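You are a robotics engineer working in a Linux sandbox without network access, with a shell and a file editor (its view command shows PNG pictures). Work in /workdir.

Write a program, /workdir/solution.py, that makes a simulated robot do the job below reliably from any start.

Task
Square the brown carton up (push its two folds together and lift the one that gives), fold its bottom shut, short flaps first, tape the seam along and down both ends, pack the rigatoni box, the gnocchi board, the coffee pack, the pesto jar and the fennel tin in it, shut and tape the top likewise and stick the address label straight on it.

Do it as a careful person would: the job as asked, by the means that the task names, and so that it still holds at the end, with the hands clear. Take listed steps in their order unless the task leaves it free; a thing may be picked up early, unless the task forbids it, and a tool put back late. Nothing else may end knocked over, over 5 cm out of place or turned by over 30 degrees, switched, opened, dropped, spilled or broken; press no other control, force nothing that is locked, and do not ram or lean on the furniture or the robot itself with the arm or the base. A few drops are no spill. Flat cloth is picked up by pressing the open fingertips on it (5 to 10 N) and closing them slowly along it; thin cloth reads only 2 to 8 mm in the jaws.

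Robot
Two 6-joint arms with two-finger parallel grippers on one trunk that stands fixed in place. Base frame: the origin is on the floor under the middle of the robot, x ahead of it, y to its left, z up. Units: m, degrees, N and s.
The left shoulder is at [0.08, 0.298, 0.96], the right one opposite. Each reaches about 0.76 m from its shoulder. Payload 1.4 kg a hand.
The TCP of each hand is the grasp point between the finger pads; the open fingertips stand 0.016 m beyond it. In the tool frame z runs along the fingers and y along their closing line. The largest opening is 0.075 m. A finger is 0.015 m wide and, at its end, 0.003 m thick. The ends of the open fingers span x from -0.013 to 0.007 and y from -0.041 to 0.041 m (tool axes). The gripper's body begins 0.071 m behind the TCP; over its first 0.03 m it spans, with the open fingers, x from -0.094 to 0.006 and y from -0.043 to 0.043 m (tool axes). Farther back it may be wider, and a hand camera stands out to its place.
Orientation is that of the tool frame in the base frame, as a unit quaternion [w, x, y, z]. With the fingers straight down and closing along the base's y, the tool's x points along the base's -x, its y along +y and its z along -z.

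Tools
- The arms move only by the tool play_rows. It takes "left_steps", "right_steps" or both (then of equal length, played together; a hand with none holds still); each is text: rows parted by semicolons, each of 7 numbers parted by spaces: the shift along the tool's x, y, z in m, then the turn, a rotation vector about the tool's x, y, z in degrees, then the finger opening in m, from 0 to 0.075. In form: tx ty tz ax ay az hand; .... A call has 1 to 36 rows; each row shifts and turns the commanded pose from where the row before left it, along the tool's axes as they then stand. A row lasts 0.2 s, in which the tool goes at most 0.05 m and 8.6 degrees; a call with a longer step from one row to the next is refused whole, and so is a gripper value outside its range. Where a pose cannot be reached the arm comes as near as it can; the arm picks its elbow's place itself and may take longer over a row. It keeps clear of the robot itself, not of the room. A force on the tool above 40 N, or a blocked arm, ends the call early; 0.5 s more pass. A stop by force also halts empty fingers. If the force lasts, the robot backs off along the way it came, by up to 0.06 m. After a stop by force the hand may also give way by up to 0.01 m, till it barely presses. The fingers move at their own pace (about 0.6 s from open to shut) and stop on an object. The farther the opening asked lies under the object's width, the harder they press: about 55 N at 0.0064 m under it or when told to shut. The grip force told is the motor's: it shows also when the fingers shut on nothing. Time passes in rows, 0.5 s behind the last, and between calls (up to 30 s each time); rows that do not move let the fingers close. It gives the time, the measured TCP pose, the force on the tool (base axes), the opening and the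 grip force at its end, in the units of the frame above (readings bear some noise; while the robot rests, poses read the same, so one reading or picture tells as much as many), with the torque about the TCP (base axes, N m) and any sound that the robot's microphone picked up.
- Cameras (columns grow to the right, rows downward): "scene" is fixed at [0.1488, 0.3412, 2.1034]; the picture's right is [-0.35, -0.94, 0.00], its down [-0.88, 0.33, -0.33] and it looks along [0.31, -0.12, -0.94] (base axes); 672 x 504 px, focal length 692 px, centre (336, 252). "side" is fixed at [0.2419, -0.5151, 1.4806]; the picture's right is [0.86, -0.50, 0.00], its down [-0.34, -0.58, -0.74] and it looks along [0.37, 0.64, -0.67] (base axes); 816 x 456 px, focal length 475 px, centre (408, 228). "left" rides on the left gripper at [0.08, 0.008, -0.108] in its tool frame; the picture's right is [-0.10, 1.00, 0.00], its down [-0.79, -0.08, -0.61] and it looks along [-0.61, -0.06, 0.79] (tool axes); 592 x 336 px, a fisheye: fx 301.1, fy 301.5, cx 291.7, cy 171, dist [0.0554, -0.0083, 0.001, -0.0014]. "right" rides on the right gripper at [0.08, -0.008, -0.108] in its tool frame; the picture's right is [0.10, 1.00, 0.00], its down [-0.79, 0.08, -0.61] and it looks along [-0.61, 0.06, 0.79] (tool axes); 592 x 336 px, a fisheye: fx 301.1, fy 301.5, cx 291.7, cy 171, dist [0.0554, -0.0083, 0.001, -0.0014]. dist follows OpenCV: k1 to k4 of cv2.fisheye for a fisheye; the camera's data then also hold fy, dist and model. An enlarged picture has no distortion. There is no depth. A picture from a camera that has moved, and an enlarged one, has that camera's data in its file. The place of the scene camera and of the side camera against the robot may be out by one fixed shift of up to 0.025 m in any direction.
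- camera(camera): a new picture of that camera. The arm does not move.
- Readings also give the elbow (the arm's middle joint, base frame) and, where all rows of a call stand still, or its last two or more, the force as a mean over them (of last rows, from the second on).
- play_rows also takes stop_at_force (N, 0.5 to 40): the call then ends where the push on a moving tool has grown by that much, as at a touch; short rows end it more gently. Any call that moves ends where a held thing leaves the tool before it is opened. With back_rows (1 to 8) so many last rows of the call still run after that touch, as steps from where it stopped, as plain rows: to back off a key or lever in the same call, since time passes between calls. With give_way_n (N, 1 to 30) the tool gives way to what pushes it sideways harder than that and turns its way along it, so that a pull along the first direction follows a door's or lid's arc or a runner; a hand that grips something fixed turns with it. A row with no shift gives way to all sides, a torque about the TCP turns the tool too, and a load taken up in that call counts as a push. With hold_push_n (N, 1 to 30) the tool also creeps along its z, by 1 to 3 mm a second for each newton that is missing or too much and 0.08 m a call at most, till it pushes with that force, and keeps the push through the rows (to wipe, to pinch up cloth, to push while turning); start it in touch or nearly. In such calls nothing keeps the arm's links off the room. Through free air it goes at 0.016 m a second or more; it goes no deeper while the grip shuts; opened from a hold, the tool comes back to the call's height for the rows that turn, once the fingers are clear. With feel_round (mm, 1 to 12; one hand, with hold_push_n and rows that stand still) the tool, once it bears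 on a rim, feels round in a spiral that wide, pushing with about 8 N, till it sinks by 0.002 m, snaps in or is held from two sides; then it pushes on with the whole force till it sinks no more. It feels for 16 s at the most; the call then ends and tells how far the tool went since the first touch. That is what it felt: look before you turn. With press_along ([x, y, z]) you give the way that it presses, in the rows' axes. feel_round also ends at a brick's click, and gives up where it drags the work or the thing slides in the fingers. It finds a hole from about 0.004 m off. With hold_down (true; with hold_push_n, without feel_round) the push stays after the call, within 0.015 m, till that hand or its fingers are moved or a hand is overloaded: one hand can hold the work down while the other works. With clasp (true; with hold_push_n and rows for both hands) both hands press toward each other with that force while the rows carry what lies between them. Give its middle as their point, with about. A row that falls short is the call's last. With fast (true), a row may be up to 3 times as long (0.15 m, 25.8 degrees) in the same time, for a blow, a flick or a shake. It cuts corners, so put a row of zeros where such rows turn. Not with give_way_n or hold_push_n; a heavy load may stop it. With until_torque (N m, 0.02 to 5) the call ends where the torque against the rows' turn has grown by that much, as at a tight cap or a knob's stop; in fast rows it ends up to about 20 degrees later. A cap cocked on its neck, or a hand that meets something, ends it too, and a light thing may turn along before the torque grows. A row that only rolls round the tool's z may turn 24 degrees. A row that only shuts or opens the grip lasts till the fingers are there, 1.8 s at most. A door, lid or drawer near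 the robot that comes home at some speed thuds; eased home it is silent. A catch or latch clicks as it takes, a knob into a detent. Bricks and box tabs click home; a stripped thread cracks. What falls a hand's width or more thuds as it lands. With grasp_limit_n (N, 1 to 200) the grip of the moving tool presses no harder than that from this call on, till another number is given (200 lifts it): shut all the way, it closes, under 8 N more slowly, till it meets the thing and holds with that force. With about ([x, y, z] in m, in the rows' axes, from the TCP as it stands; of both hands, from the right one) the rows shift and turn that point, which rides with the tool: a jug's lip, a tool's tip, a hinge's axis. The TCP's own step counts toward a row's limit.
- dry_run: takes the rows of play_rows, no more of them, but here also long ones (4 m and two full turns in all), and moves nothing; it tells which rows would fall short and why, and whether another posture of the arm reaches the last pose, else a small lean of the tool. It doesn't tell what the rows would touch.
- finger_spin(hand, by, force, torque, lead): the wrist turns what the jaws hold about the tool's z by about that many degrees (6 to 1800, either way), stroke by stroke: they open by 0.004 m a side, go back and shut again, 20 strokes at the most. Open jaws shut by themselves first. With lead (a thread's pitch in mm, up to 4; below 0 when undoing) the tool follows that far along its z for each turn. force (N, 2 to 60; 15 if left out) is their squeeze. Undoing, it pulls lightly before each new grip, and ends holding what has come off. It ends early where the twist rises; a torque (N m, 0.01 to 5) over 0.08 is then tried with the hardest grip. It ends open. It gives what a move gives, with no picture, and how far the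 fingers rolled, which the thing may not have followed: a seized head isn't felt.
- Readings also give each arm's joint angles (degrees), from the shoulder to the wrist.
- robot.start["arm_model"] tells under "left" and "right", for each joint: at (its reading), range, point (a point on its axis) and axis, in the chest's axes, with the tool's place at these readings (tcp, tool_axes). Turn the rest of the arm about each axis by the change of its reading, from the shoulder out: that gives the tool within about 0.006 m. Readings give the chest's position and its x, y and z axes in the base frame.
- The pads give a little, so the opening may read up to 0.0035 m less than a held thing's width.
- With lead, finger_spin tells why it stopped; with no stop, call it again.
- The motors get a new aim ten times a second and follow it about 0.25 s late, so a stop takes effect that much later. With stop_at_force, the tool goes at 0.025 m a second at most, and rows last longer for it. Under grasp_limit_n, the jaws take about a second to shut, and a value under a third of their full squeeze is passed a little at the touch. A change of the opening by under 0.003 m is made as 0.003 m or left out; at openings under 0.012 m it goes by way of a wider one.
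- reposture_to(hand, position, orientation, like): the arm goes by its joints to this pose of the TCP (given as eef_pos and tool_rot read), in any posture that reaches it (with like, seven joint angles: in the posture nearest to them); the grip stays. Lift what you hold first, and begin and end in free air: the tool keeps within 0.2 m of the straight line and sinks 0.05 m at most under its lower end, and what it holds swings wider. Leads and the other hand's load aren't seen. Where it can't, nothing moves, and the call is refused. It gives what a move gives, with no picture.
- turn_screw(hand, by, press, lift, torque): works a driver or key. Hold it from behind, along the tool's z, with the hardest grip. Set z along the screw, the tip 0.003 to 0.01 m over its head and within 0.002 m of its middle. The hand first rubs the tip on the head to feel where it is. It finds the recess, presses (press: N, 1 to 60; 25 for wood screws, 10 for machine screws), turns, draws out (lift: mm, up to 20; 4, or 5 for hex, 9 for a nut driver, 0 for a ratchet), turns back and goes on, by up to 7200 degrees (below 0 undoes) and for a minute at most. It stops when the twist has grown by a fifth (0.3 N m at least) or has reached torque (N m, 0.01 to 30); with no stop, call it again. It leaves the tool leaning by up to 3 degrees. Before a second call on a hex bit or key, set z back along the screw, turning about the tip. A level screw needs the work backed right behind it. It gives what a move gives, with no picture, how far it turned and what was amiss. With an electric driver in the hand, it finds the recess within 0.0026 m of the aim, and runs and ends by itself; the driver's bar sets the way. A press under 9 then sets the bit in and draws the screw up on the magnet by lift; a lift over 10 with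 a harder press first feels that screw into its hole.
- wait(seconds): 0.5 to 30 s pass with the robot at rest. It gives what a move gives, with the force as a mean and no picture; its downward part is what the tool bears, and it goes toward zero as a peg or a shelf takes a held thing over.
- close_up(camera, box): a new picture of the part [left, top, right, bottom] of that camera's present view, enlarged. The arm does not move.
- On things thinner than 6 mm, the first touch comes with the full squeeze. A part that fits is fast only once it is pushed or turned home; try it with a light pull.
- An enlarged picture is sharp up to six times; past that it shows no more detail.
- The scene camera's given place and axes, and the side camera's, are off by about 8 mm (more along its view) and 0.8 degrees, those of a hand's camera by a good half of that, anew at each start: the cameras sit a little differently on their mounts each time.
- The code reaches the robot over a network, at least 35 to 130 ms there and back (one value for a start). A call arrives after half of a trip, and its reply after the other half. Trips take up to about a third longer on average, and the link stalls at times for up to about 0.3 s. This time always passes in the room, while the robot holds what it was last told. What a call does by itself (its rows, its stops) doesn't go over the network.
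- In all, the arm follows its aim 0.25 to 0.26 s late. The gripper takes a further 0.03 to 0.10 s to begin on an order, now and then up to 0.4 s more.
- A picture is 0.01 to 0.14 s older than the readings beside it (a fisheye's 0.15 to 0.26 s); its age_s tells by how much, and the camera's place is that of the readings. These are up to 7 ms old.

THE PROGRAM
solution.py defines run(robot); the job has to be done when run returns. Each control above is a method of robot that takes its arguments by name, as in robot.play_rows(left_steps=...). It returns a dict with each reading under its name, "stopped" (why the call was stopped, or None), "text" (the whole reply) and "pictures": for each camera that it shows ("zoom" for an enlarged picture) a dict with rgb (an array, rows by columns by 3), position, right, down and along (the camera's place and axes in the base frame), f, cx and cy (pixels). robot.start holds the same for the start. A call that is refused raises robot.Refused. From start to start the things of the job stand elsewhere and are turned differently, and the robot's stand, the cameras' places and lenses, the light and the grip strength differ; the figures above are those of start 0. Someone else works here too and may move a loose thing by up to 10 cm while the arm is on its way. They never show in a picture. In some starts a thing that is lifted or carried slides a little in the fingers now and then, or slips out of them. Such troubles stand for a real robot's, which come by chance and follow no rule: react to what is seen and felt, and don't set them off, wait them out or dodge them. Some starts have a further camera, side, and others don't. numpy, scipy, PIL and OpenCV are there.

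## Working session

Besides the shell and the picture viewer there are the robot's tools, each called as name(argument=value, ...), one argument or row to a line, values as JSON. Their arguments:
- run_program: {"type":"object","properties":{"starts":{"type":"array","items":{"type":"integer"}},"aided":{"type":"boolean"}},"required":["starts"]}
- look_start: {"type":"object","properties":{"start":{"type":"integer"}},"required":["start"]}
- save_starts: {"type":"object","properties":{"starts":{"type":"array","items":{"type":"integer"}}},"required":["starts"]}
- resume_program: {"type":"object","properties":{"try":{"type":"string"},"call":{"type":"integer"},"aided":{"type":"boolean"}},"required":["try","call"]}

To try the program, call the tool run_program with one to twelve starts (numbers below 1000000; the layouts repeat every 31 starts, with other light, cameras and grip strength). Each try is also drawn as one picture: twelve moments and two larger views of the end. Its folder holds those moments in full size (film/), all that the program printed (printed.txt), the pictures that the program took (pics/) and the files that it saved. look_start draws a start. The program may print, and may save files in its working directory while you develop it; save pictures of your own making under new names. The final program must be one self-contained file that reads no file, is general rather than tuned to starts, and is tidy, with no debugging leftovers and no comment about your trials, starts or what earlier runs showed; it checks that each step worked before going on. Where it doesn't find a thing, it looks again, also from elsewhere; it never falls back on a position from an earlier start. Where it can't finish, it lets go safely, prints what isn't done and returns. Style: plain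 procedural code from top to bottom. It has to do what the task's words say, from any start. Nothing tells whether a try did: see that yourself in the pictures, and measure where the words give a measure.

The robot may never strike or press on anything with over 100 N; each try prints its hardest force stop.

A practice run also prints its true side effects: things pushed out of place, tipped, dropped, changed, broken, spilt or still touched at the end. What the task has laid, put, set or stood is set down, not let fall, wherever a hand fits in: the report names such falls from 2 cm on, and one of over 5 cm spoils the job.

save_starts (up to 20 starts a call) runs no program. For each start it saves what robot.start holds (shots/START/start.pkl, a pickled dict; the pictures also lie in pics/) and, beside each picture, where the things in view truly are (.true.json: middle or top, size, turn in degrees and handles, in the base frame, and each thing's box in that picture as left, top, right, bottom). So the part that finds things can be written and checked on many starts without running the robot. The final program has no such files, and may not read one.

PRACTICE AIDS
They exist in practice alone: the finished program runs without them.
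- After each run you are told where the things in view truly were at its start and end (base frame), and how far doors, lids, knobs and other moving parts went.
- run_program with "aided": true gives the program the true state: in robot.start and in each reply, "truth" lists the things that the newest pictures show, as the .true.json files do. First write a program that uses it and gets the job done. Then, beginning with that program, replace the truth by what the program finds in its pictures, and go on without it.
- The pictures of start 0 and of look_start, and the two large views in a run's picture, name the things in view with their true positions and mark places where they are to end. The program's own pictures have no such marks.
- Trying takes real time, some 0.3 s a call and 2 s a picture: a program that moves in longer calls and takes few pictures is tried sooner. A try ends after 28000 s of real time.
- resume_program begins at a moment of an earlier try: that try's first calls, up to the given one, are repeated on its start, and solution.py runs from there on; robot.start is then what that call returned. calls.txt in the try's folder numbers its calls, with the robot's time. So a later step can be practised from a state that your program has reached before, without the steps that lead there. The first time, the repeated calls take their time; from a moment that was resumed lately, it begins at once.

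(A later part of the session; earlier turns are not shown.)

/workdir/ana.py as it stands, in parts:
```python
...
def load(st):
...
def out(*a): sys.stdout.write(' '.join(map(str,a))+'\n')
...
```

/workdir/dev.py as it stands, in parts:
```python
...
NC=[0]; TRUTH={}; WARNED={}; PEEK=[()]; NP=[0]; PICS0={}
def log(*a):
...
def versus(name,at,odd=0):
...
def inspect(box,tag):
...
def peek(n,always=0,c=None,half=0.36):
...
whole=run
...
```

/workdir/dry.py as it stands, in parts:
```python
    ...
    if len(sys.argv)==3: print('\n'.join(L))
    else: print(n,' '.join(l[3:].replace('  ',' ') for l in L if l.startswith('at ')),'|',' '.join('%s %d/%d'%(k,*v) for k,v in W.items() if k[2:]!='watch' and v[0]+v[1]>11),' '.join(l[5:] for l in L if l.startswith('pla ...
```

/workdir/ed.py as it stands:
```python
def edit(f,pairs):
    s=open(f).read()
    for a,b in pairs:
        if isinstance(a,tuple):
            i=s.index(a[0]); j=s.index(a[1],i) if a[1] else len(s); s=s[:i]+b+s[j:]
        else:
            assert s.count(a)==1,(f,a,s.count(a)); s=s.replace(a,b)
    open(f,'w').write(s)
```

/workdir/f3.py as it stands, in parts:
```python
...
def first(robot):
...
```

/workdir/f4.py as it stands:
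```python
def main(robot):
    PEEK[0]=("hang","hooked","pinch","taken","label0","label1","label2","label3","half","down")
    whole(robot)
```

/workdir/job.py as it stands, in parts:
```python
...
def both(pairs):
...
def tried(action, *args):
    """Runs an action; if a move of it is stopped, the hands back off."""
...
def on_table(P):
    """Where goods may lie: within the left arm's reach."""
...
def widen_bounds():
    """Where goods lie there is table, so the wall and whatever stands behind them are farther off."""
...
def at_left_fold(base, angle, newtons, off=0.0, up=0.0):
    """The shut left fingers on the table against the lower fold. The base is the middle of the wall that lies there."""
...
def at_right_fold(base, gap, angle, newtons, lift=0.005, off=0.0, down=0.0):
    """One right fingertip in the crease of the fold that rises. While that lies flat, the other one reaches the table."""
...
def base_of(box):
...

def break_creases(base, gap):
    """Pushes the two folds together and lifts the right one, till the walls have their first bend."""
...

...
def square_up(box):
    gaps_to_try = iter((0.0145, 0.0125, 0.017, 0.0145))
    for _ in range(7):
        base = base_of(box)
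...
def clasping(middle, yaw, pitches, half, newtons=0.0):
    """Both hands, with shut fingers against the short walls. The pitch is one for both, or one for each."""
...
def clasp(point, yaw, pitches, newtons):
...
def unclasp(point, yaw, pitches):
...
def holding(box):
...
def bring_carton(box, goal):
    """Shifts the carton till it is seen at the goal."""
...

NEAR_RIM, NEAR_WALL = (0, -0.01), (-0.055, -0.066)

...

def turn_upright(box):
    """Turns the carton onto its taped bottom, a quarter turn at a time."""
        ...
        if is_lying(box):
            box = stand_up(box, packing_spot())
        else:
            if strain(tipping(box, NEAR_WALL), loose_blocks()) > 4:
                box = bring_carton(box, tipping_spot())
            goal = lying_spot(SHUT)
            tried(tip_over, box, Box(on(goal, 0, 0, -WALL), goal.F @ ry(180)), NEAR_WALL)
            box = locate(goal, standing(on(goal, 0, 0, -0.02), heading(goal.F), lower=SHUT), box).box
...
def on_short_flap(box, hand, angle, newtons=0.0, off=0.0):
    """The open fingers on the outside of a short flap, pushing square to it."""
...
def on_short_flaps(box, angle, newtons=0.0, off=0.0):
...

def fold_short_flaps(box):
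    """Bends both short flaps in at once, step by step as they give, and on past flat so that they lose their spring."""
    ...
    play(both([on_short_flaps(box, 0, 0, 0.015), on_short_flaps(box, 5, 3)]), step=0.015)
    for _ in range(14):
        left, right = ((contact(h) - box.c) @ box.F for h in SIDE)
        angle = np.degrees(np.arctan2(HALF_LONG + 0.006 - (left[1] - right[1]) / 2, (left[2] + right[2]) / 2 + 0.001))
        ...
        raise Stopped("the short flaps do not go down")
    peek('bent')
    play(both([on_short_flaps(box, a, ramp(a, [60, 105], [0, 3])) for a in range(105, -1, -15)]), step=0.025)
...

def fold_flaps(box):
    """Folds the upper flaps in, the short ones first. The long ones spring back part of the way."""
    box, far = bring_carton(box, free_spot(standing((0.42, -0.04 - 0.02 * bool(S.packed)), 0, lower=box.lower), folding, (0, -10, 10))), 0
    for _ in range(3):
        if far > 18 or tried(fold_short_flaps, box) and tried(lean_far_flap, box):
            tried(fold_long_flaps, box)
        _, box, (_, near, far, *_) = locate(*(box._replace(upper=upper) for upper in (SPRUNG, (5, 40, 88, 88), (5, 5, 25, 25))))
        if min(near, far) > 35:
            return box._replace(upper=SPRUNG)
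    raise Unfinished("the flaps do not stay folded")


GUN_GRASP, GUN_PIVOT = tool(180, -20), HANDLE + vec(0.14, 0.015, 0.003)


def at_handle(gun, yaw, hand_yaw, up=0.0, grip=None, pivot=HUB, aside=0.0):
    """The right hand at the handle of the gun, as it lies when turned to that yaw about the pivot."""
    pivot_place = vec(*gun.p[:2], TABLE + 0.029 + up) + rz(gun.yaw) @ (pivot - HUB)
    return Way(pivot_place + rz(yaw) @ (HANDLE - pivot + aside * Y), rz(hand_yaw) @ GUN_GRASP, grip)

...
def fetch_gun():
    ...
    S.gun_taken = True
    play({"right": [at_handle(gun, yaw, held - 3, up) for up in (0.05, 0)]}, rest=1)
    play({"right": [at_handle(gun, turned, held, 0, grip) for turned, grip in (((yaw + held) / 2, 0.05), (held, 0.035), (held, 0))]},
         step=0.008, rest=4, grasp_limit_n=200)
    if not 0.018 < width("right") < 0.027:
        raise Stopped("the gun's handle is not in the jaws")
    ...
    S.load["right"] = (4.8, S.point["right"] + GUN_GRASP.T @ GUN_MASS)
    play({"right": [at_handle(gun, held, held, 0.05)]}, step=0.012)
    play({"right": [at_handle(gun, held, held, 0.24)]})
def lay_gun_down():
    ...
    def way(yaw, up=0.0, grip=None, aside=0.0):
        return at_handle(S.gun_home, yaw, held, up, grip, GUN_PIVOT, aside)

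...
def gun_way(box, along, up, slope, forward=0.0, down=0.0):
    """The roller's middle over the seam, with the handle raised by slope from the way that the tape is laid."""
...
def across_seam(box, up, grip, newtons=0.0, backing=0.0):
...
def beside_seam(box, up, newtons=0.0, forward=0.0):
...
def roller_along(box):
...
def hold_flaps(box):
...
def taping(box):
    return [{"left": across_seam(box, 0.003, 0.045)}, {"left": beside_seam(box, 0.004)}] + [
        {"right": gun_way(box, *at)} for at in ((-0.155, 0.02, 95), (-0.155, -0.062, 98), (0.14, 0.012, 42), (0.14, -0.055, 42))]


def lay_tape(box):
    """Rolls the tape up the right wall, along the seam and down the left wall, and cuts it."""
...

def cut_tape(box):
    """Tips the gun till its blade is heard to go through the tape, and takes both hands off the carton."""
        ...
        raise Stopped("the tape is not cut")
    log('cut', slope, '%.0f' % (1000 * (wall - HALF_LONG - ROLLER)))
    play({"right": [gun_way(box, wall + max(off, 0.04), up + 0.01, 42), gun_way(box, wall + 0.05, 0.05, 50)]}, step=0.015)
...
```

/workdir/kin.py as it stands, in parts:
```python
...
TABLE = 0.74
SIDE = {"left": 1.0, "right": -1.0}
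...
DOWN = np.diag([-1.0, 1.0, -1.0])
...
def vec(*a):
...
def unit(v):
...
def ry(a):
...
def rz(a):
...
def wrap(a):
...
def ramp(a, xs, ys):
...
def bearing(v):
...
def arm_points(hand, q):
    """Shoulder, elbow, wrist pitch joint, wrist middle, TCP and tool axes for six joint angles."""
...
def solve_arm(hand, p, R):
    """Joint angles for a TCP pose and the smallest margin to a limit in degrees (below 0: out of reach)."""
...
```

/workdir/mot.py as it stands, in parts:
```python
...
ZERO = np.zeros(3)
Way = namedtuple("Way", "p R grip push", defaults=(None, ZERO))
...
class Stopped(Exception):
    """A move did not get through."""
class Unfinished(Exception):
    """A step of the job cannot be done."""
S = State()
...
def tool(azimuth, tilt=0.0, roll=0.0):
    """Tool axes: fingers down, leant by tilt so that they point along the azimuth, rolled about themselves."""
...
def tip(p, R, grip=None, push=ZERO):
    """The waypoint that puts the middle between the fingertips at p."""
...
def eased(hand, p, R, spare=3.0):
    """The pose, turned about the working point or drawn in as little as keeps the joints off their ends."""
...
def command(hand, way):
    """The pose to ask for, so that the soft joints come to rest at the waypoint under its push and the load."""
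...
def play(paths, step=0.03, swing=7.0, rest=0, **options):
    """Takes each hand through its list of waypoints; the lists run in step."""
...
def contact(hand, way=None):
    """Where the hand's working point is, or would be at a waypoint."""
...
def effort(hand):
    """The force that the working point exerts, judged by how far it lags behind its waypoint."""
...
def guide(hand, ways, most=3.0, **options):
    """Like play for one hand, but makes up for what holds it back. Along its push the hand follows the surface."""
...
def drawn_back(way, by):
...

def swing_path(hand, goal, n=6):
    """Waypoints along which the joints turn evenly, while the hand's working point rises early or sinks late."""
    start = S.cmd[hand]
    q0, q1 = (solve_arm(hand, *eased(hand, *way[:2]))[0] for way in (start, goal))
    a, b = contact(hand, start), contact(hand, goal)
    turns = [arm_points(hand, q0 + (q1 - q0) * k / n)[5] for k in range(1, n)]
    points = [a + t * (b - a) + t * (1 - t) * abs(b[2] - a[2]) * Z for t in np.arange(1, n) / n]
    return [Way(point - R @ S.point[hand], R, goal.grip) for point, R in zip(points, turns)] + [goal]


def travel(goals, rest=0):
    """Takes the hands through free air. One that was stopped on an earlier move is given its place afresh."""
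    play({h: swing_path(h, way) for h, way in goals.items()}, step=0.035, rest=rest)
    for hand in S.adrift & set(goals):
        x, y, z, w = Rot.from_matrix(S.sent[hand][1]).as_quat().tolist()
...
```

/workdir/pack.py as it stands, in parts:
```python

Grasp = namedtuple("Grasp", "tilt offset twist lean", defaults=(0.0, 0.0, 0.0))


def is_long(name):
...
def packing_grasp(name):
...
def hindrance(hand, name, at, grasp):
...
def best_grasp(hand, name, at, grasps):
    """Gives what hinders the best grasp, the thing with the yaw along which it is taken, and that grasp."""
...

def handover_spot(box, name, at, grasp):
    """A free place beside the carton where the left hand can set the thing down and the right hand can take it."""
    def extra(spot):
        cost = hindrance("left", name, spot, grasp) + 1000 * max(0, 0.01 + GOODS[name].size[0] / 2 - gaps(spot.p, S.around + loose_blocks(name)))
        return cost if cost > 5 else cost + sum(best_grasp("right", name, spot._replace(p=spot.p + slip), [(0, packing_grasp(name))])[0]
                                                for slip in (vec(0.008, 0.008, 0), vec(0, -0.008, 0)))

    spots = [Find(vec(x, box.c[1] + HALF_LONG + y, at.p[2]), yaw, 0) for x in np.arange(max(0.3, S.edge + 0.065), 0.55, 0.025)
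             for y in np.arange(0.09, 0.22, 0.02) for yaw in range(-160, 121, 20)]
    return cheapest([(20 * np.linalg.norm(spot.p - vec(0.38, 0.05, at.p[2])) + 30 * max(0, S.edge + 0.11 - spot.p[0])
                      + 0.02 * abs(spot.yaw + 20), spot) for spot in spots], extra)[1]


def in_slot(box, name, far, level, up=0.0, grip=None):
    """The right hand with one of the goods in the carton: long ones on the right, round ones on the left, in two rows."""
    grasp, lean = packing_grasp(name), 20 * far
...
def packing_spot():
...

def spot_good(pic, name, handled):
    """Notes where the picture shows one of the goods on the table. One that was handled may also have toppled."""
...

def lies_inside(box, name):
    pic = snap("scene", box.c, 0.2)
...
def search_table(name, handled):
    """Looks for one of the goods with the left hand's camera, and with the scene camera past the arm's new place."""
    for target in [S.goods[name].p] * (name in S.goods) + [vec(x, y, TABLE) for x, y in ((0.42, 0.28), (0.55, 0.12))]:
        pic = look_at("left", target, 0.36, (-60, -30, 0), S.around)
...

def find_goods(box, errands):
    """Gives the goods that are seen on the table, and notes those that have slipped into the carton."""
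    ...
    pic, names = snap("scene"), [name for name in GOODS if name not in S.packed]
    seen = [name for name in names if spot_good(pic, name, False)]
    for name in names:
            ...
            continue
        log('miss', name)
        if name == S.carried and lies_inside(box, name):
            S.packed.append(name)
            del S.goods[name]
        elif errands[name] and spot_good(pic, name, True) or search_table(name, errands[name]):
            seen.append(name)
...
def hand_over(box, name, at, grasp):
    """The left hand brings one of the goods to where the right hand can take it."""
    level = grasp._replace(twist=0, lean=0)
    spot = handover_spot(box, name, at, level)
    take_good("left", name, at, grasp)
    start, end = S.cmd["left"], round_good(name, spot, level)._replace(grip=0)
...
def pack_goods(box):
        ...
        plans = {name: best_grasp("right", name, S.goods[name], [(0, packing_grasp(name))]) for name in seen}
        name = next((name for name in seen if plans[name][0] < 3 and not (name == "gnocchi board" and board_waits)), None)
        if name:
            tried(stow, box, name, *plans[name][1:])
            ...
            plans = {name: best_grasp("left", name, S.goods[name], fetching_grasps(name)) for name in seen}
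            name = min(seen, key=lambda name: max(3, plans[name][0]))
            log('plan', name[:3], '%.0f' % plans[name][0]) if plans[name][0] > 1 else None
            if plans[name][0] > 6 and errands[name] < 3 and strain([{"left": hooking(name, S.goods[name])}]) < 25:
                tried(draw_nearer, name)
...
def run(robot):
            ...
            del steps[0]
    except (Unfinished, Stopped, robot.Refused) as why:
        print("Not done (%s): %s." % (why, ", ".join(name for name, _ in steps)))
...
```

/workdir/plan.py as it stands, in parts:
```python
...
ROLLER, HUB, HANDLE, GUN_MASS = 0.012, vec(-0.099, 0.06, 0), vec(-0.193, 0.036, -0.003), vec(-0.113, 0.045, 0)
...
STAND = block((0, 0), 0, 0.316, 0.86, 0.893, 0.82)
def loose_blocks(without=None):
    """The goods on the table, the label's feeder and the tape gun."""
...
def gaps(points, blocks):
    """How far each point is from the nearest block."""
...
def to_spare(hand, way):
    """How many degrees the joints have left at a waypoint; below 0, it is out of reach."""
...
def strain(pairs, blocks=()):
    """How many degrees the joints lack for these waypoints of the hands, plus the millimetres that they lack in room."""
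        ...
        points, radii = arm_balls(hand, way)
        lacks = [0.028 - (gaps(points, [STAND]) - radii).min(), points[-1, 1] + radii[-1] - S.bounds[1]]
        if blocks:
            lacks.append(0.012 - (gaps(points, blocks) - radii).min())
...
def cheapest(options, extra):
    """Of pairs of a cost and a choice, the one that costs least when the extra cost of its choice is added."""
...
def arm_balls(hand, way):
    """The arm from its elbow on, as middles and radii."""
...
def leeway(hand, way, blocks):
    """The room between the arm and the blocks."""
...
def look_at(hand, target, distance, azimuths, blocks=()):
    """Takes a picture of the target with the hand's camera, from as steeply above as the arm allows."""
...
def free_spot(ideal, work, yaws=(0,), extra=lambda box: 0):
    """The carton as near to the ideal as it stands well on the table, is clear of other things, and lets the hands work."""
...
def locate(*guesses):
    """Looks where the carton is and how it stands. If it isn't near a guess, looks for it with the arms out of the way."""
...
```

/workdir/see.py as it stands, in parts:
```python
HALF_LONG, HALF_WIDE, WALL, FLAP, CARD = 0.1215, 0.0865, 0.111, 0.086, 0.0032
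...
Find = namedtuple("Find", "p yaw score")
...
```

```bash
cd /workdir; mkdir -p bak3; cp kin.py mot.py see.py plan.py job.py pack.py bak3/; grep -n "^def moved" -A6 see.py; grep -n "^def heading" -A3 see.py; cat > t.py <<'E'
from ed import edit
edit('mot.py',[(('def swing_path','def travel'),'''def swing_path(hand, goal, n=6):
    """Waypoints along which the joints turn evenly. The working point goes round the shoulder and rises early or sinks late."""
    start, axis = S.cmd[hand], vec(0.06, 0.3 * SIDE[hand], 0)
    q0, q1 = (solve_arm(hand, *eased(hand, *way[:2]))[0] for way in (start, goal))
    a, b = (contact(hand, way) - axis for way in (start, goal))
    angle, ways = wrap(bearing(b) - bearing(a)), []
    for t in np.arange(1, n) / n:
        point = axis + rz(t * angle) @ (a + t * (rz(-angle) @ b - a)) + t * (1 - t) * abs(b[2] - a[2]) * Z
        R = arm_points(hand, q0 + t * (q1 - q0))[5]
        ways.append(Way(point - R @ S.point[hand], R, goal.grip))
    return ways + [goal]


''')])
edit('plan.py',[('''        lacks = [0.028 - (gaps(points, [STAND]) - radii).min(), points[-1, 1] + radii[-1] - S.bounds[1]]
''','''        elbow_bound = ramp(points[-1, 0], [-0.05, 0.15], [0.38, S.bounds[1]])
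        lacks = [0.028 - (gaps(points, [STAND]) - radii).min(), points[-1, 1] + radii[-1] - elbow_bound]
''')])
edit('job.py',[
('''def break_creases(base, gap):''','''def at_folds(box, along, off=0.0, up=0.0, newtons=0.0):
    """Both hands with shut fingers on the table, against the folds of the flat carton."""
    F, middle = rz(heading(box.F)), vec(*middle_of(box)[:2], TABLE + 0.004 + up)
    return {h: tip(middle + F @ vec(along, s * (0.209 + off), 0), F @ ry(-25) @ DOWN, 0, newtons * F @ vec(0, -s, -0.5))
            for h, s in SIDE.items()}


def slide_flat(box, shift, along):
    goal = moved(box, shift)
    travel(at_folds(box, along, 0.01, 0.12))
    play(both([at_folds(box, along, 0.01, 0.005)]), step=0.02)
    play(both([at_folds(box, along, 0.008), at_folds(box, along, 0, 0, 4)]), step=0.006, rest=1)
    play(both([at_folds(moved(box, t * shift), along, 0, 0, 4) for t in np.linspace(0.2, 1, 5)]), step=0.012, swing=4, rest=1)
    peek('slid')
    play(both([at_folds(goal, along, 0.005, up) for up in (0, 0.12)]), step=0.02)


def cramped(box):
    """What hinders the hands at the folds of the flat carton, plus the millimetres that it lacks in room and on the table."""
    base, corners = base_of(box), middle_of(box) + footprint((0.28, 0.41), heading(box.F))
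    rim = np.linspace(corners, np.roll(corners, 1, 0), 12)
    lacks = [0.002 - gaps(rim, loose_blocks()).min(), S.edge + 0.09 - middle_of(box)[0], 0.19 - corners[:, 0].min()]
    hands = {"left": at_left_fold(base, 2, 0, 0.004), "right": at_right_fold(base, 0.0145, 2, 0, 0, 0.008)}
    return strain([hands], loose_blocks()) + 2000 * np.maximum(0, lacks).sum()


def make_room(box):
    """Slides the flat carton to where both hands get at its folds, if they don't where it lies."""
    for _ in range(2):
        along = min((0, -0.05, 0.05, -0.1, 0.1), key=lambda along: strain([at_folds(box, along, 0.01)], loose_blocks()) // 2)
        shifts = [vec(x, y, -part * heading(box.F)) for x in np.arange(-0.1, 0.05, 0.02) for y in np.arange(-0.08, 0.09, 0.02)
                  for part in (0, 0.5, 1)]
        cost, shift = cheapest([(10 + 200 * np.linalg.norm(shift * vec(1, 1, 0.002)), shift) for shift in shifts], lambda shift: (
            cramped(moved(box, shift)) + strain([at_folds(moved(box, t * shift), along, 0.01) for t in (0, 1)], loose_blocks())))
        log('room %.0f %.0f' % (cramped(box), cost), shift, along)
        if cramped(box) < cost:
            break
        tried(slide_flat, box, shift, along)
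        box = locate(moved(box, shift), box).box
    return box


def break_creases(base, gap):'''),
('''    gaps_to_try = iter((0.0145, 0.0125, 0.017, 0.0145))
''','''    box, gaps_to_try = make_room(box), iter((0.0145, 0.0125, 0.017, 0.0145))
'''),
(('NEAR_RIM, NEAR_WALL =','def turn_upright'),'''Hold = namedtuple("Hold", "across up pitches")
OPEN_HOLD = Hold(0, 0.03 - WALL / 2, (62, 55, 30, -5, -5))
RIM_HOLD, WALL_HOLD = Hold(0, -0.01, (45, 40, 20, 0, 17)), Hold(-0.055, -0.066, (45, 40, 20, 0, 17))


def tipping(box, hold):
    return [clasping(on(box, hold.across, 0, hold.up), heading(box.F), hold.pitches[0], 0.14)]


def tip_over(box, goal, hold):
    """Lifts the carton by its short walls at the hold, so that it swings a quarter forward, and sets it down."""
    a, b = (on(at, hold.across, 0, hold.up) for at in (box, goal))
    yaws, last = (heading(box.F), heading(goal.F)), hold.pitches[-1]
    clasp(a, yaws[0], hold.pitches[0], 7)
    peek('clasp')
    high = max(a[2], b[2]) + 0.058
    path = zip((0, 0.6, 1, 1), (min(high, a[2] + 0.06), high, high - 0.012, high - 0.023), hold.pitches[1:])
    play(both([clasping(vec(*(a + t * (b - a))[:2], z), ramp(t, [0, 1], yaws), pitch, 0.124, 7) for t, z, pitch in path]),
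         step=0.015, swing=5, rest=2)
    peek('hang')
    play(both([clasping(b, yaws[1], last, 0.124, 7)]), step=0.008, rest=2)
    unclasp(b, yaws[1], last)


def lying_spot(lower, hold):
    return free_spot(lying((0.44, -0.07), 0, lower=lower), lambda at: tipping(at, hold))


def tipping_spot():
    return free_spot(standing((0.45, -0.08), 0, SHUT), lambda at: tipping(at, WALL_HOLD) + holding(at))


def stand_up(box, goal, hold):
    """Stands the lying carton on its far end and gives what is seen of it then."""
    if strain(tipping(box, hold), loose_blocks()) > 4:
        box = bring_carton(box, lying_spot(box.lower, hold))
    tried(tip_over, box, goal, hold)
    sheared = [goal._replace(angle=angle) for angle in (68, 112) if box.lower == OPEN]
    return locate(goal, lying(on(goal, 0.03, 0, 0), heading(goal.F), lower=box.lower), box, *sheared)


def stand_on_flaps(box):
    """Stands the squared carton on its top flaps, with its bottom up. If it has sheared, the hands square it again."""
    goal = free_spot(standing((0.42, -0.04), 0), folding, (0, -10, 10))
    for _ in range(3):
        _, box, (angle, *_) = stand_up(box, goal, OPEN_HOLD)
        box = box._replace(angle=90)
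        if not is_lying(box):
            if abs(angle - 90) > 12:
                tried(shift_carton, box, goal)
                box = locate(goal, box).box
            return box
    raise Unfinished("the carton does not stand")


'''),
('box = stand_up(box, packing_spot())','box = stand_up(box, packing_spot(), RIM_HOLD).box'),
('if strain(tipping(box, NEAR_WALL)','if strain(tipping(box, WALL_HOLD)'),
('goal = lying_spot(SHUT)','goal = lying_spot(SHUT, RIM_HOLD)'),
('goal.F @ ry(180)), NEAR_WALL)','goal.F @ ry(180)), WALL_HOLD)'),
('''def fold_short_flaps(box):''','''def inside_long_flaps(box, across, up, newtons=0.0):
    return {h: tip(on(box, -s * across, 0.01 * s, up), box.F @ ry(10 * s - 8) @ tool(-90 * s, 30), 0, -s * newtons * box.F @ X)
            for h, s in SIDE.items()}


def spread_long_flaps(box):
    """Bends the long flaps outward, so that the short ones can pass between them."""
    travel(inside_long_flaps(box, 0.055, 0.14))
    play(both([inside_long_flaps(box, 0.055, 0.06)]), step=0.02)
    play(both([inside_long_flaps(box, 0.078, 0.06), inside_long_flaps(box, 0.098, 0.058, 4)]), step=0.006, rest=5)
    peek('spread')
    play(both([inside_long_flaps(box, 0.06, up) for up in (0.06, 0.14)]), step=0.02)


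def fold_short_flaps(box):'''),
(('''    for _ in range(14):
        left, right = (''','''    peek('bent')'''),'''    for steps in range(14):
        left, right = ((contact(h) - box.c) @ box.F for h in SIDE)
        angle = np.degrees(np.arctan2(HALF_LONG + 0.006 - (left[1] - right[1]) / 2, (left[2] + right[2]) / 2 + 0.001))
        push = np.mean([effort(h) @ unit(on_short_flap(box, h, angle, 1).push) for h in SIDE])
        if angle > 108 or steps > 3 and angle < 15:
            break
        play(both([on_short_flaps(box, min(angle + 14, 120), np.clip(push, 3, 14))]), step=0.008)
    if angle <= 108:
        raise Stopped("the short flaps do not go down")
'''),
(('def fold_flaps','GUN_GRASP, GUN_PIVOT ='),'''def fold_flaps(box):
    """Folds the upper flaps in, the short ones first. The long ones spring back part of the way."""
    spot, far = free_spot(standing((0.42, -0.04 - 0.02 * bool(S.packed)), 0, lower=box.lower), folding, (0, -10, 10)), 0
    for tries in range(4):
        box = bring_carton(box, spot._replace(upper=box.upper))
        if far <= 18 and (tries or S.packed):
            _, box, (_, *leans) = locate(box._replace(upper=(5, 5, 5, 5)))
            if tries or max(leans[:2]) > 2.5:
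                tried(spread_long_flaps, box)
                box = locate(box).box
        if far > 18 or tried(fold_short_flaps, box) and tried(lean_far_flap, box):
            tried(fold_long_flaps, box)
        _, box, (_, near, far, *_) = locate(*(box._replace(upper=upper) for upper in (SPRUNG, (5, 40, 88, 88), (5, 5, 25, 25))))
        if min(near, far) > 35:
            return box._replace(upper=SPRUNG)
    raise Unfinished("the flaps do not stay folded")


'''),
('pivot=HUB, aside=0.0):','pivot=HUB, shift=ZERO):'),
('(HANDLE - pivot + aside * Y)','(HANDLE - pivot + shift)'),
('GUN_PIVOT, aside)','GUN_PIVOT, aside * Y)'),
('''    play({"right": [at_handle(gun, yaw, held - 3, up) for up in (0.05, 0)]}, rest=1)
    play({"right": [at_handle(gun, turned, held, 0, grip) for turned, grip in (((yaw + held) / 2, 0.05), (held, 0.035), (held, 0))]},
         step=0.008, rest=4, grasp_limit_n=200)
''','''    creep = 0.00065 * np.clip(held - yaw - 17, -17, 17) * X
    play({"right": [at_handle(gun, yaw, held - 3, up, shift=creep) for up in (0.05, 0)]}, rest=1)
    play({"right": [at_handle(gun, turned, held, 0, grip, shift=creep)
                    for turned, grip in (((yaw + held) / 2, 0.05), (held, 0.035), (held, 0))]}, step=0.008, rest=4, grasp_limit_n=200)
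'''),
('at_handle(gun, held, held, 0.05)]}','at_handle(gun, held, held, 0.05, shift=creep)]}'),
('(-0.155, -0.062, 98)','(-0.155, -0.062, 103)'),
(('def lay_tape','def cut_tape'),'''def roll_up(box):
    """Rolls the tape up the right wall and over its rim, and notes how high the roller truly is. Gives how far the carton slid."""
    play({"right": swing_path("right", gun_way(box, -END - 0.02, TOP + 0.03, 94))}, step=0.03, swing=6)
    play({"right": [gun_way(box, -END - 0.02, -0.062, 103)]}, step=0.015)
    peek('ready')
    holding_down, backing = S.cmd["left"], across_seam(box, 0.003, 0.045, 20, 5)
    play({"right": [gun_way(box, -END, -0.062, 103, push) for push in (0, 9)], "left": [holding_down, backing]}, step=0.008, rest=1)
    S.into = box.F @ Y
    guide("right", [gun_way(box, roller_along(box), up, 103, 9) for up in (-0.053, -0.032, -0.014)], step=0.008)
    peek('wall')
    slid = np.clip(roller_along(box) + END - 0.008, -0.01, 0.02)
    log('edge %.0f' % (1000 * (roller_along(box) + END)))
    climb = ((0.004, -0.004, 5), (0.003, 0.004, 3), (0.003, 0.012, 2), (0.004, 0.024, 1))
    play({"right": [gun_way(box, slid + by - END, up, 103, push) for by, up, push in climb]}, step=0.006)
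    log('up', ((contact("right") - on(box, 0, slid - END, 0)) @ box.F * 1000).round(0))
    along = slid + 0.028 - END
    guide("right", [gun_way(box, along, 0.024, 102)], step=0.008)
    log('on', ((contact("right") - on(box, 0, slid - END, 0)) @ box.F * 1000).round(0))
    play({"right": [gun_way(box, along, TOP, 101, 1, 7)], "left": [holding_down]}, step=0.008)
    guide("right", [gun_way(box, along + by, TOP, 98, 0, 8) for by in (0.008, 0.03)], step=0.012, rest=1)
    sunk = np.clip(on(box, 0, 0, TOP)[2] - contact("right")[2], -0.014, 0.014)
    log('sunk %.0f' % (1000 * sunk))
    S.point["right"] = S.roller = S.roller - sunk * GUN_GRASP.T @ X
    return slid


def roll_down(box):
    """Takes the roller over the left rim and rolls the tape down that wall."""
    play({"right": [gun_way(box, 0.11, TOP + 0.001, 42, 1)]}, step=0.006)
    for off in (0.008, 0.016, 0.024):
        play({"right": [gun_way(box, END + off, TOP - 0.002, 42, 1), gun_way(box, END + off, -0.016, 42, 0, 1)]}, step=0.006, rest=1)
        log('over', ((contact("right") - on(box, 0, END, 0)) @ box.F * 1000).round(0))
        if contact("right")[2] < box.c[2] - 0.004:
            break
    peek('over')
    play({"left": [beside_seam(box, 0.004, 22, 3)],
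          "right": [gun_way(box, END - 0.006, -0.018, 42, 0, 1), gun_way(box, END, -0.02, 42, -6, 1)]}, step=0.007, rest=1)
    log('far wall', ((contact("right") - on(box, 0, END, 0)) @ box.F * 1000).round(0))
    S.into = -box.F @ Y
    guide("right", [gun_way(box, roller_along(box), up, 42, -6) for up in (-0.028, -0.042, -0.054)], step=0.008)
    peek('down')


def lay_tape(box):
    """Rolls the tape up the right wall, along the seam and down the left wall, and cuts it."""
    hold_flaps(box)
    box = box._replace(c=on(box, 0, roll_up(box), 0))
    guide("right", [gun_way(box, along, TOP, 98, 0, 8) for along in (-0.03, 0.015)], step=0.012)
    peek('half')
    play({"left": [across_seam(box, 0.003, 0.045), across_seam(box, 0.04, 0.045), drawn_back(across_seam(box, 0.05, 0), 0.06),
                   beside_seam(box, 0.08)._replace(p=beside_seam(box, 0.08).p + 0.18 * Y)]}, step=0.025)
    guide("right", [gun_way(box, along, TOP, slope, 0, 8) for along, slope in
                    ((0.04, 85), (0.065, 70), (0.088, 55), (0.108, 43))], step=0.012, swing=5)
    peek('top')
    play({"left": [beside_seam(box, 0.04), beside_seam(box, 0.012)]})
    play({"left": [beside_seam(box, 0.004), beside_seam(box, 0.004, 22)]}, step=0.01)
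    roll_down(box)
    cut_tape(box)


'''),
('''GUN_GRASP, GUN_PIVOT = tool(180, -20), HANDLE + vec(0.14, 0.015, 0.003)
''','''GUN_GRASP, GUN_PIVOT = tool(180, -20), HANDLE + vec(0.14, 0.015, 0.003)
END, TOP = HALF_LONG + ROLLER, ROLLER + 0.0016
'''),
('(wall - HALF_LONG - ROLLER)','(wall - END)'),
])
edit('pack.py',[
(('def handover_spot','def in_slot'),'''def handover_spot(box, name, at, grasp):
    """A free place beside the carton where the left hand can set the thing down and the right hand can take it, after its cost."""
    def extra(spot):
        cost = 3000 * max(0, 0.01 + GOODS[name].size[0] / 2 - gaps(spot.p, S.around + loose_blocks(name)))
        cost += hindrance("left", name, spot, grasp._replace(twist=0, lean=0)) if cost < 60 else 0
        return cost + sum(best_grasp("right", name, spot._replace(p=spot.p + slip), [(0, packing_grasp(name))])[0] if cost < 60 else 500
                          for slip in (vec(0.008, 0.008, 0), vec(0, -0.008, 0)))

    spots = [Find(vec(x, box.c[1] + HALF_LONG + y, at.p[2]), yaw, 0) for x in np.arange(max(0.3, S.edge + 0.055), 0.49, 0.02)
             for y in np.arange(0.07, 0.2, 0.02) for yaw in range(-160, 121, 20)]
    return cheapest([(20 * np.linalg.norm(spot.p - vec(0.38, 0.05, at.p[2])) + 30 * max(0, S.edge + 0.11 - spot.p[0])
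                      + 0.02 * abs(spot.yaw + 20), spot) for spot in spots], extra)


'''),
(('def spot_good','def lies_inside'),'''def last_seen(name):
    return [at.p for other, at in S.goods.items() if other == name]


def note_good(name, found, shape):
    S.goods[name], S.shapes[name] = found, shape
    log(versus(name, found, 1), 'toppled' * (shape is not GOODS[name])) if versus(name, found, 1) else None
    widen_bounds()


def spot_good(pic, name):
    """Notes where the picture shows one of the goods on the table, by its colour and outline."""
    for near, half in [(p, 0.12) for p in last_seen(name)] + [WHOLE_TABLE]:
        found = find_good(pic, GOODS[name], near, half, allowed=lambda P: on_table(P) & (gaps(P, S.around) > 0.01))
        if found.score > 1.3:
            note_good(name, found, GOODS[name])
            return True
    return False


def spot_outline(pic, name, handled):
    """Like spot_good, for one whose colour is lost in glare. One that was handled may also have toppled or rolled far."""
    def apart(P):
        return on_table(P) & (gaps(P, S.around + loose_blocks(name)) > 0.02) & (P[..., 0] > S.edge + 0.015)

    shapes = [GOODS[name], GOODS[name]._replace(colour=unlike_table)] + ([TOPPLED[name]] if handled and name in TOPPLED else [])
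    searches = [(p, half, enough) for p in last_seen(name) for half, enough in ((0.015, 0.8), (0.12, 1.05))]
    for near, half, enough in searches + [(*WHOLE_TABLE, 1.1)] * bool(handled):
        finds = [find_good(pic, shape, near, half, allowed=apart) for shape in shapes]
        best = np.argmax([found.score for found in finds])
        if finds[best].score > enough:
            note_good(name, finds[best], TOPPLED[name] if best == 2 else GOODS[name])
            return True
    return False


'''),
('''Grasp = namedtuple("Grasp", "tilt offset twist lean", defaults=(0.0, 0.0, 0.0))
''','''Grasp = namedtuple("Grasp", "tilt offset twist lean", defaults=(0.0, 0.0, 0.0))
WHOLE_TABLE = (0.48, 0.12), (0.29, 0.43)
'''),
(('    for target in [S.goods[name].p] * (name in S.goods)','def find_goods'),'''    for target in last_seen(name) + [vec(x, y, TABLE) for x, y in ((0.42, 0.28), (0.55, 0.12))]:
        pics = look_at("left", target, 0.36, (-60, -30, 0), S.around), snap("scene")
        if any(spot_good(pic, name) for pic in pics) or any(spot_outline(pic, name, handled) for pic in pics):
            return True
    return False


'''),
('spot_good(pic, name, False)]','spot_good(pic, name)]'),
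("        log('miss', name)\n",""),
('elif errands[name] and spot_good(pic, name, True) or search_table','elif spot_outline(pic, name, errands[name]) or search_table'),
('''    level = grasp._replace(twist=0, lean=0)
    spot = handover_spot(box, name, at, level)
''','''    level, spot = grasp._replace(twist=0, lean=0), handover_spot(box, name, at, grasp)[1]
'''),
('''        name = next((name for name in seen if plans[name][0] < 3 and not (name == "gnocchi board" and board_waits)), None)
''','''        name = next((name for name in seen if plans[name][0] < 3 + 4 * errands[name] and not (name == "gnocchi board" and board_waits)), None)
'''),
('''            name = min(seen, key=lambda name: max(3, plans[name][0]))
            log('plan', name[:3], '%.0f' % plans[name][0]) if plans[name][0] > 1 else None
''','''            cost, name = cheapest([(max(3, plans[name][0]), name) for name in seen],
                                  lambda name: max(0, handover_spot(box, name, *plans[name][1:])[0] - 8))
            log('plan', name[:3], '%.0f %.0f' % (plans[name][0], cost)) if cost > 3 else None
'''),
('except (Unfinished, Stopped, robot.Refused) as why:','except (Unfinished, Stopped, ValueError, robot.Refused) as why:'),
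])
E
python3 t.py; sed -i "s/  roller_along=.*$//" dry2.py; sed -i "s/'label','stuck','spot'/'label','stuck','spot','room','up','on ','over','back','still','marks'/; s/for l in L if l.startswith('plan') and int(l.split()\[-1\])>0)/for l in L if l.startswith('plan') or l.startswith('room') and int(l.split()[1])>int(l.split()[2]))/" dry.py; export OMP_NUM_THREADS=1 OPENBLAS_NUM_THREADS=1; time python3 dry.py f4.py 2 30 1 2>&1 | tail -20 | cut -c1-420
```

```text
186:def moved(box, by):
187-    """The carton shifted on the table and turned."""
188-    return box._replace(c=box.c + vec(by[0], by[1], 0), F=rz(by[2]) @ box.F)
189-
190-
191-FINGER_END = vec(0.0047, 0.0398, 0.0148)
192-ARM_SPREAD = np.r_[[2.0] * 6, [0.012] * 3, [0.005] * 3, [0.5] * 3]
15:def heading(F):
16-    return bearing(F @ Y) - 90
17-
18-
2 46,-9/13 45,-9/13 45,-7/13 42,-4/0 42,-12/50 45,-8/0 44,-7/0 43,-17/0 42,-6/0 45,-12/50 46,-4/-15 | r:break_cr 22/0 r:tried 23/0 r:roll_up 16/0 l:cut_tape 16/0 l:tried 16/0 49 19 [-0.02  0.04  0.  ] 0 
30 45,-2/-18 45,-1/-18 44,-4/-18 44,-7/0 42,-4/0 40,-11/50 44,-8/0 44,-7/0 43,-17/0 42,-6/0 45,-2/50 47,3/-15 | l:break_cr 14/0 l:tried 32/0 l:swing_wa 18/0 l:cut_tape 32/0 104 37 [-0.02  0.02 18.  ] 0 
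1 49,-21/0 49,-21/0 49,-22/0 41,-11/0 42,-12/50 45,-11/0 45,-10/0 43,-17/0 42,-6/0 45,-12/50 44,-4/-15 | r:break_cr 23/0 r:move 14/0 r:tried 23/0 r:swing_wa 20/0 r:lean_far 30/0 r:fold_lon 21/0 r:roll_up 17/0 l:cut_tape 16/0 l:tried 16/0 68 43 [-0.02  0.   -2.  ] -0.1 
real	0m23.134s
user	0m22.784s
sys	0m0.153s
```

```bash
cd /workdir; export OMP_NUM_THREADS=1 OPENBLAS_NUM_THREADS=1; python3 dry.py f4.py 2 | grep EASED | cut -c1-200; (python3 dry.py f4.py $(seq 0 15) > /tmp/a.txt 2>&1 & sleep 2; python3 dry.py f4.py $(seq 17 30) > /tmp/b.txt 2>&1; wait); cat /tmp/a.txt /tmp/b.txt | sed -E 's/^([0-9]+) .*\|/\1/; s/[lr]:tried [0-9]+\/[0-9]+ ?//g' | cut -c1-200
```

```text
EASED right 13 break_creases [ 0.5  -0.31  0.95] [ -9.  66.  14. 106.  65. -24.] 22deg 0mm
EASED right 73 tried [ 0.55 -0.24  1.  ] [ -9.  65.  14. 107.  26. -80.] 23deg 0mm
EASED right 84 roll_up [ 0.68 -0.43  1.09] [-24.  61.  14.  70.  42.  16.] 16deg 0mm
EASED left 112 cut_tape [0.48 0.08 1.1 ] [ 12.  51.  14. 100.  26. -73.] 16deg 0mm
EASED left 119 tried [0.48 0.08 1.1 ] [ 12.  51.  14. 100.  26. -73.] 16deg 0mm
0 r:roll_up 17/0 l:cut_tape 16/0 37 30 [-0.1  0.   0. ] 0 
1 r:break_cr 23/0 r:move 14/0 r:swing_wa 20/0 r:lean_far 30/0 r:fold_lon 21/0 r:roll_up 17/0 l:cut_tape 16/0 68 43 [-0.02  0.   -2.  ] -0.1 
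2 r:break_cr 22/0 r:roll_up 16/0 l:cut_tape 16/0 49 19 [-0.02  0.04  0.  ] 0 
3 r:roll_up 17/0 l:cut_tape 16/0 r:take_lab 18/0 r:stick_la 14/0 22 14 [-0.02  0.   -0.  ] 0 
4 l:cut_tape 16/0 l:hand_ove 27/0 19 17 [-0.02  0.02  4.  ] 0 cof 9 9 cof 15 15 cof 14 14 
5 l:cut_tape 16/0 l:hand_ove 19/0  
6 r:lean_far 22/0 r:roll_up 18/0 l:cut_tape 16/0 61 17 [ 0.   -0.02 12.  ] 0 
7 l:cut_tape 16/0 cof 59 59 
8 l:cut_tape 16/0 22 21 [-0.02  0.04  0.  ] 0 pes 8 8 
9 l:cut_tape 16/0 22 21 [-0.02  0.04  0.  ] 0 
10 l:cut_tape 16/0 38 28 [-0.04  0.02  0.  ] 0 
11 l:cut_tape 16/0 22 19 [-0.02  0.04  0.  ] 0 
12 r:roll_up 15/0 l:cut_tape 16/0 22 18 [0.   0.04 0.  ] 0 pes 6 6 
13 r:break_cr 20/0 r:roll_up 17/0 l:cut_tape 16/0 48 19 [-0.02  0.04  0.  ] 0 
14 r:fetch_gu 15/0 r:roll_up 16/0 l:lay_tape 17/0 l:cut_tape 23/0 r:lay_gun_ 14/0 l:hand_ove 17/0 21 15 [-0.02  0.   -6.  ] 0 
15 r:roll_up 17/0 l:cut_tape 16/0 21 16 [-0.02 -0.02 -0.  ] 0 
17 r:roll_up 16/0 l:cut_tape 16/0 cof 9 9 
18 l:cut_tape 16/0 37 26 [0.   0.08 0.  ] 0.05 
19 l:cut_tape 16/0 27 22 [ 0.    0.04 -2.  ] 0 
20 l:cut_tape 16/0  
21 r:roll_up 15/0 l:cut_tape 16/0 22 20 [0.   0.04 0.  ] 0 
22 r:break_cr 20/0 r:swing_wa 21/0 l:cut_tape 16/0 r:take_lab 16/0  
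23 r:break_cr 25/0 l:cut_tape 16/0 37 19 [0.   0.02 0.  ] 0 
24 l:hand_ove 17/0 65 35 [ 0.02  0.02 -0.  ] 0.05 
25 r:break_cr 20/0 r:roll_up 16/0 l:cut_tape 16/0 58 20 [-0.02  0.04  0.  ] 0 
26 r:break_cr 25/0 r:lean_far 24/0 r:fold_lon 19/0 l:cut_tape 16/0  
27 r:roll_up 15/0 l:cut_tape 16/0 30 27 [-0.08 -0.02 -6.  ] 0 
28 r:break_cr 23/0 r:move 15/0 r:swing_wa 25/0 l:cut_tape 16/0  
29 l:cut_tape 16/0 21 19 [-0.02  0.04  1.  ] 0 
30 l:break_cr 14/0 l:swing_wa 18/0 l:cut_tape 32/0 104 37 [-0.02  0.02 18.  ] 0 
```

```bash
cd /workdir; cat > t.py <<'E'
from ed import edit
edit('job.py',[
(('def cramped','def break_creases'),'''def cramped(box):
    """What hinders the hands at the folds of the flat carton, and what room it lacks among the other things and on the table."""
    base, corners, blocks = base_of(box), middle_of(box) + footprint((0.28, 0.41), heading(box.F)), loose_blocks()
    hands = {"left": at_left_fold(base, 2, 0, 0.004), "right": at_right_fold(base, 0.0145, 2, 0, 0, 0.008)}
    lacks = [0.002 - gaps(np.linspace(corners, np.roll(corners, 1, 0), 12), blocks).min(), S.edge + 0.09 - middle_of(box)[0],
             0.19 - corners[:, 0].min(), *(-leeway(hand, way, blocks) for hand, way in hands.items())]
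    return strain([hands], blocks) + 2500 * np.maximum(0, lacks).sum()


def make_room(box, bother):
    """Slides the flat carton to where both hands get at its folds better, if that is worth the bother."""
    def extra(shift):
        return cramped(moved(box, shift)) + strain([at_folds(at, along, 0.01) for at in (box, moved(box, shift))], loose_blocks())

    along = min((0, -0.05, 0.05, -0.1, 0.1), key=lambda along: strain([at_folds(box, along, 0.01)], loose_blocks()) // 2)
    shifts = [vec(x, y, -part * heading(box.F)) for x in np.arange(-0.1, 0.05, 0.02) for y in np.arange(-0.08, 0.09, 0.02)
              for part in (0, 0.5, 1)]
    cost, shift = cheapest([(bother + 200 * np.linalg.norm(shift * vec(1, 1, 0.002)), shift) for shift in shifts], extra)
    log('room %.0f %.0f' % (cramped(box), cost), shift, along)
    if cramped(box) < cost:
        return box
    tried(slide_flat, box, shift, along)
    return locate(moved(box, shift), box).box


'''),
('''    box, gaps_to_try = make_room(box), iter((0.0145, 0.0125, 0.017, 0.0145))
    for _ in range(7):
        base = base_of(box)
        if box.angle < 10:
''','''    gaps_to_try = iter((0.0145, 0.0125, 0.017, 0.0145))
    for tries in range(7):
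        if box.angle < 10:
            box = make_room(box, 5 if tries else 22)
        base = base_of(box)
        if box.angle < 10:
'''),
('TOP + 0.03, 94)','TOP + 0.03, 90)'),
('''    climb = ((0.004, -0.004, 5), (0.003, 0.004, 3), (0.003, 0.012, 2), (0.004, 0.024, 1))
    play({"right": [gun_way(box, slid + by - END, up, 103, push) for by, up, push in climb]}, step=0.006)
''','''    climb = ((-0.004, 101, 5), (0.004, 99, 3), (0.012, 98, 2), (0.024, 96, 1))
    play({"right": [gun_way(box, slid + 0.004 - END, *at) for at in climb]}, step=0.006)
'''),
('gun_way(box, along, 0.024, 102)','gun_way(box, along, 0.024, 96)'),
('gun_way(box, along, TOP, 101, 1, 7)','gun_way(box, along, TOP, 98, 1, 7)'),
])
E
python3 t.py; export OMP_NUM_THREADS=1 OPENBLAS_NUM_THREADS=1; cat > t.py <<'E'
exec(open('ana.py').read())
for s in (1,4,10,11,12,15,17):
    d='runs/061_start%d'%s; load(pickle.load(open(d+'/mark_turn0.pkl','rb'))); S.roller=-GUN_GRASP.T@HANDLE
    box=free_spot(standing((0.42, -0.12), 50, SPRUNG, OPEN), lambda at: taping(at) + holding(at), (0, 4)); S.point['right']=S.roller; S.load["right"] = (4.8, S.point["right"] + GUN_GRASP.T @ GUN_MASS)
    o=[]
    for at in ((-END-0.02,TOP+0.03,90),(-END-0.02,-0.062,103),(-END,-0.062,103,9),(-END,-0.014,103,9),(-END,-0.004,101,5),(-END,0.024,96,1),(0.028-END,TOP,98,1,7)):
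        w=gun_way(box,*at); WARNED.clear(); p,R=command('right',w); q=solve_arm('right',p,R)[0]; o.append('%.0f(q3 %.0f)%s'%(to_spare('right',w),q[2],''.join(v[1].split()[-2] for v in WARNED.values())))
    out(s,box.c,heading(box.F).round(),*o)
E
python3 t.py
```

```text
1 [ 0.43  -0.12   0.937] 50.0 24(q3 48) 29(q3 62) 30(q3 71) 30(q3 57) 31(q3 56) 30(q3 54) 34(q3 66)
4 [ 0.42  -0.12   0.937] 50.0 28(q3 51) 28(q3 65) 29(q3 73) 29(q3 59) 30(q3 59) 33(q3 56) 33(q3 68)
10 [ 0.42  -0.12   0.937] 50.0 24(q3 48) 27(q3 63) 28(q3 72) 28(q3 57) 29(q3 57) 30(q3 54) 33(q3 66)
11 [ 0.42  -0.12   0.937] 50.0 28(q3 52) 30(q3 66) 31(q3 74) 31(q3 61) 32(q3 60) 34(q3 58) 35(q3 69)
12 [ 0.42  -0.12   0.937] 50.0 28(q3 52) 30(q3 66) 31(q3 74) 31(q3 61) 32(q3 60) 34(q3 58) 35(q3 69)
15 [ 0.42  -0.12   0.937] 50.0 28(q3 51) 27(q3 66) 28(q3 74) 28(q3 60) 29(q3 60) 32(q3 57) 33(q3 69)
17 [ 0.42  -0.12   0.937] 50.0 27(q3 51) 31(q3 65) 32(q3 73) 32(q3 59) 33(q3 59) 33(q3 57) 37(q3 68)
```

```bash
cd /workdir; cat > t.py <<'E'
from ed import edit
edit('job.py',[('-s * across, 0.01 * s, up), box.F @ ry(10 * s - 8) @ tool(-90 * s, 30)','-s * across, 0.02 * s, up), box.F @ ry(8 * s - 6) @ tool(-90 * s, 38)'),
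('''    play(both([inside_long_flaps(box, 0.055, 0.06)]), step=0.02)
    play(both([inside_long_flaps(box, 0.078, 0.06), inside_long_flaps(box, 0.098, 0.058, 4)]), step=0.006, rest=5)
''','''    play(both([inside_long_flaps(box, 0.055, 0.066)]), step=0.02)
    play(both([inside_long_flaps(box, 0.078, 0.066), inside_long_flaps(box, 0.099, 0.064, 4)]), step=0.006, rest=5)
'''),('for up in (0.06, 0.14)]), step=0.02)\n\n\ndef fold_short','for up in (0.066, 0.14)]), step=0.02)\n\n\ndef fold_short')])
E
python3 t.py; export OMP_NUM_THREADS=1 OPENBLAS_NUM_THREADS=1; cat > t.py <<'E'
exec(open('ana.py').read())
d='runs/061_start4'; load(pickle.load(open(d+'/mark_s6.pkl','rb')))
for c in ((0.42,-0.06),(0.45,-0.12)):
  box=standing(c,0,lower=SHUT)
  for a in ((0.055,0.14),(0.055,0.066),(0.099,0.064)):
    W=inside_long_flaps(box,*a); (P,r),(Q,s)=(arm_balls(h,W[h]) for h in SIDE)
    out(a,[round(to_spare(h,W[h])) for h in SIDE],'between %.3f'%(np.linalg.norm(P[:,None]-Q,axis=2)-r[:,None]-s).min())
E
python3 t.py; cat > f5.py <<'E'
def main(robot):
    global is_taped
    PEEK[0]=("hang","hooked","half","down","slid","spread","wall")
    inner=is_taped
    def is_taped(box):
        if inner(box): return True
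        inspect(box,'bare%d'%NC[0])
        if not S.packed: raise Unfinished('bare')
    whole(robot)
E
python3 dry.py f5.py 2 30 9 | cut -c1-250; python3 build.py f5.py
```

```text
(0.055, 0.14) [32, 37] between 0.014
(0.055, 0.066) [49, 53] between 0.014
(0.099, 0.064) [55, 48] between 0.077
(0.055, 0.14) [24, 29] between 0.014
(0.055, 0.066) [43, 44] between 0.014
(0.099, 0.064) [50, 39] between 0.077
2 46,-9/13 45,-9/13 45,-7/13 42,-4/0 42,-12/50 45,-8/0 44,-7/0 43,-17/0 42,-6/0 45,-12/50 46,-4/-15 | r:break_cr 22/0 r:tried 23/0 r:roll_up 16/0 l:cut_tape 16/0 l:tried 16/0 74 31 [-0.02  0.04  0.  ] 0 
30 45,-2/-18 45,-1/-18 44,-4/-18 44,-7/0 42,-4/0 40,-11/50 44,-8/0 44,-7/0 43,-17/0 42,-6/0 45,-2/50 47,3/-15 | l:break_cr 14/0 l:tried 32/0 l:swing_wa 18/0 l:cut_tape 32/0 105 53 [-0.02  0.02 18.  ] 0 
9 39,-9/0 39,-8/0 39,-4/0 42,-4/0 42,-12/50 45,-8/0 44,-7/0 43,-17/0 42,-6/0 45,-12/50 46,-4/-15 | r:tried 23/0 l:cut_tape 16/0 l:tried 16/0 47 33 [-0.02  0.04  0.  ] 0 
```

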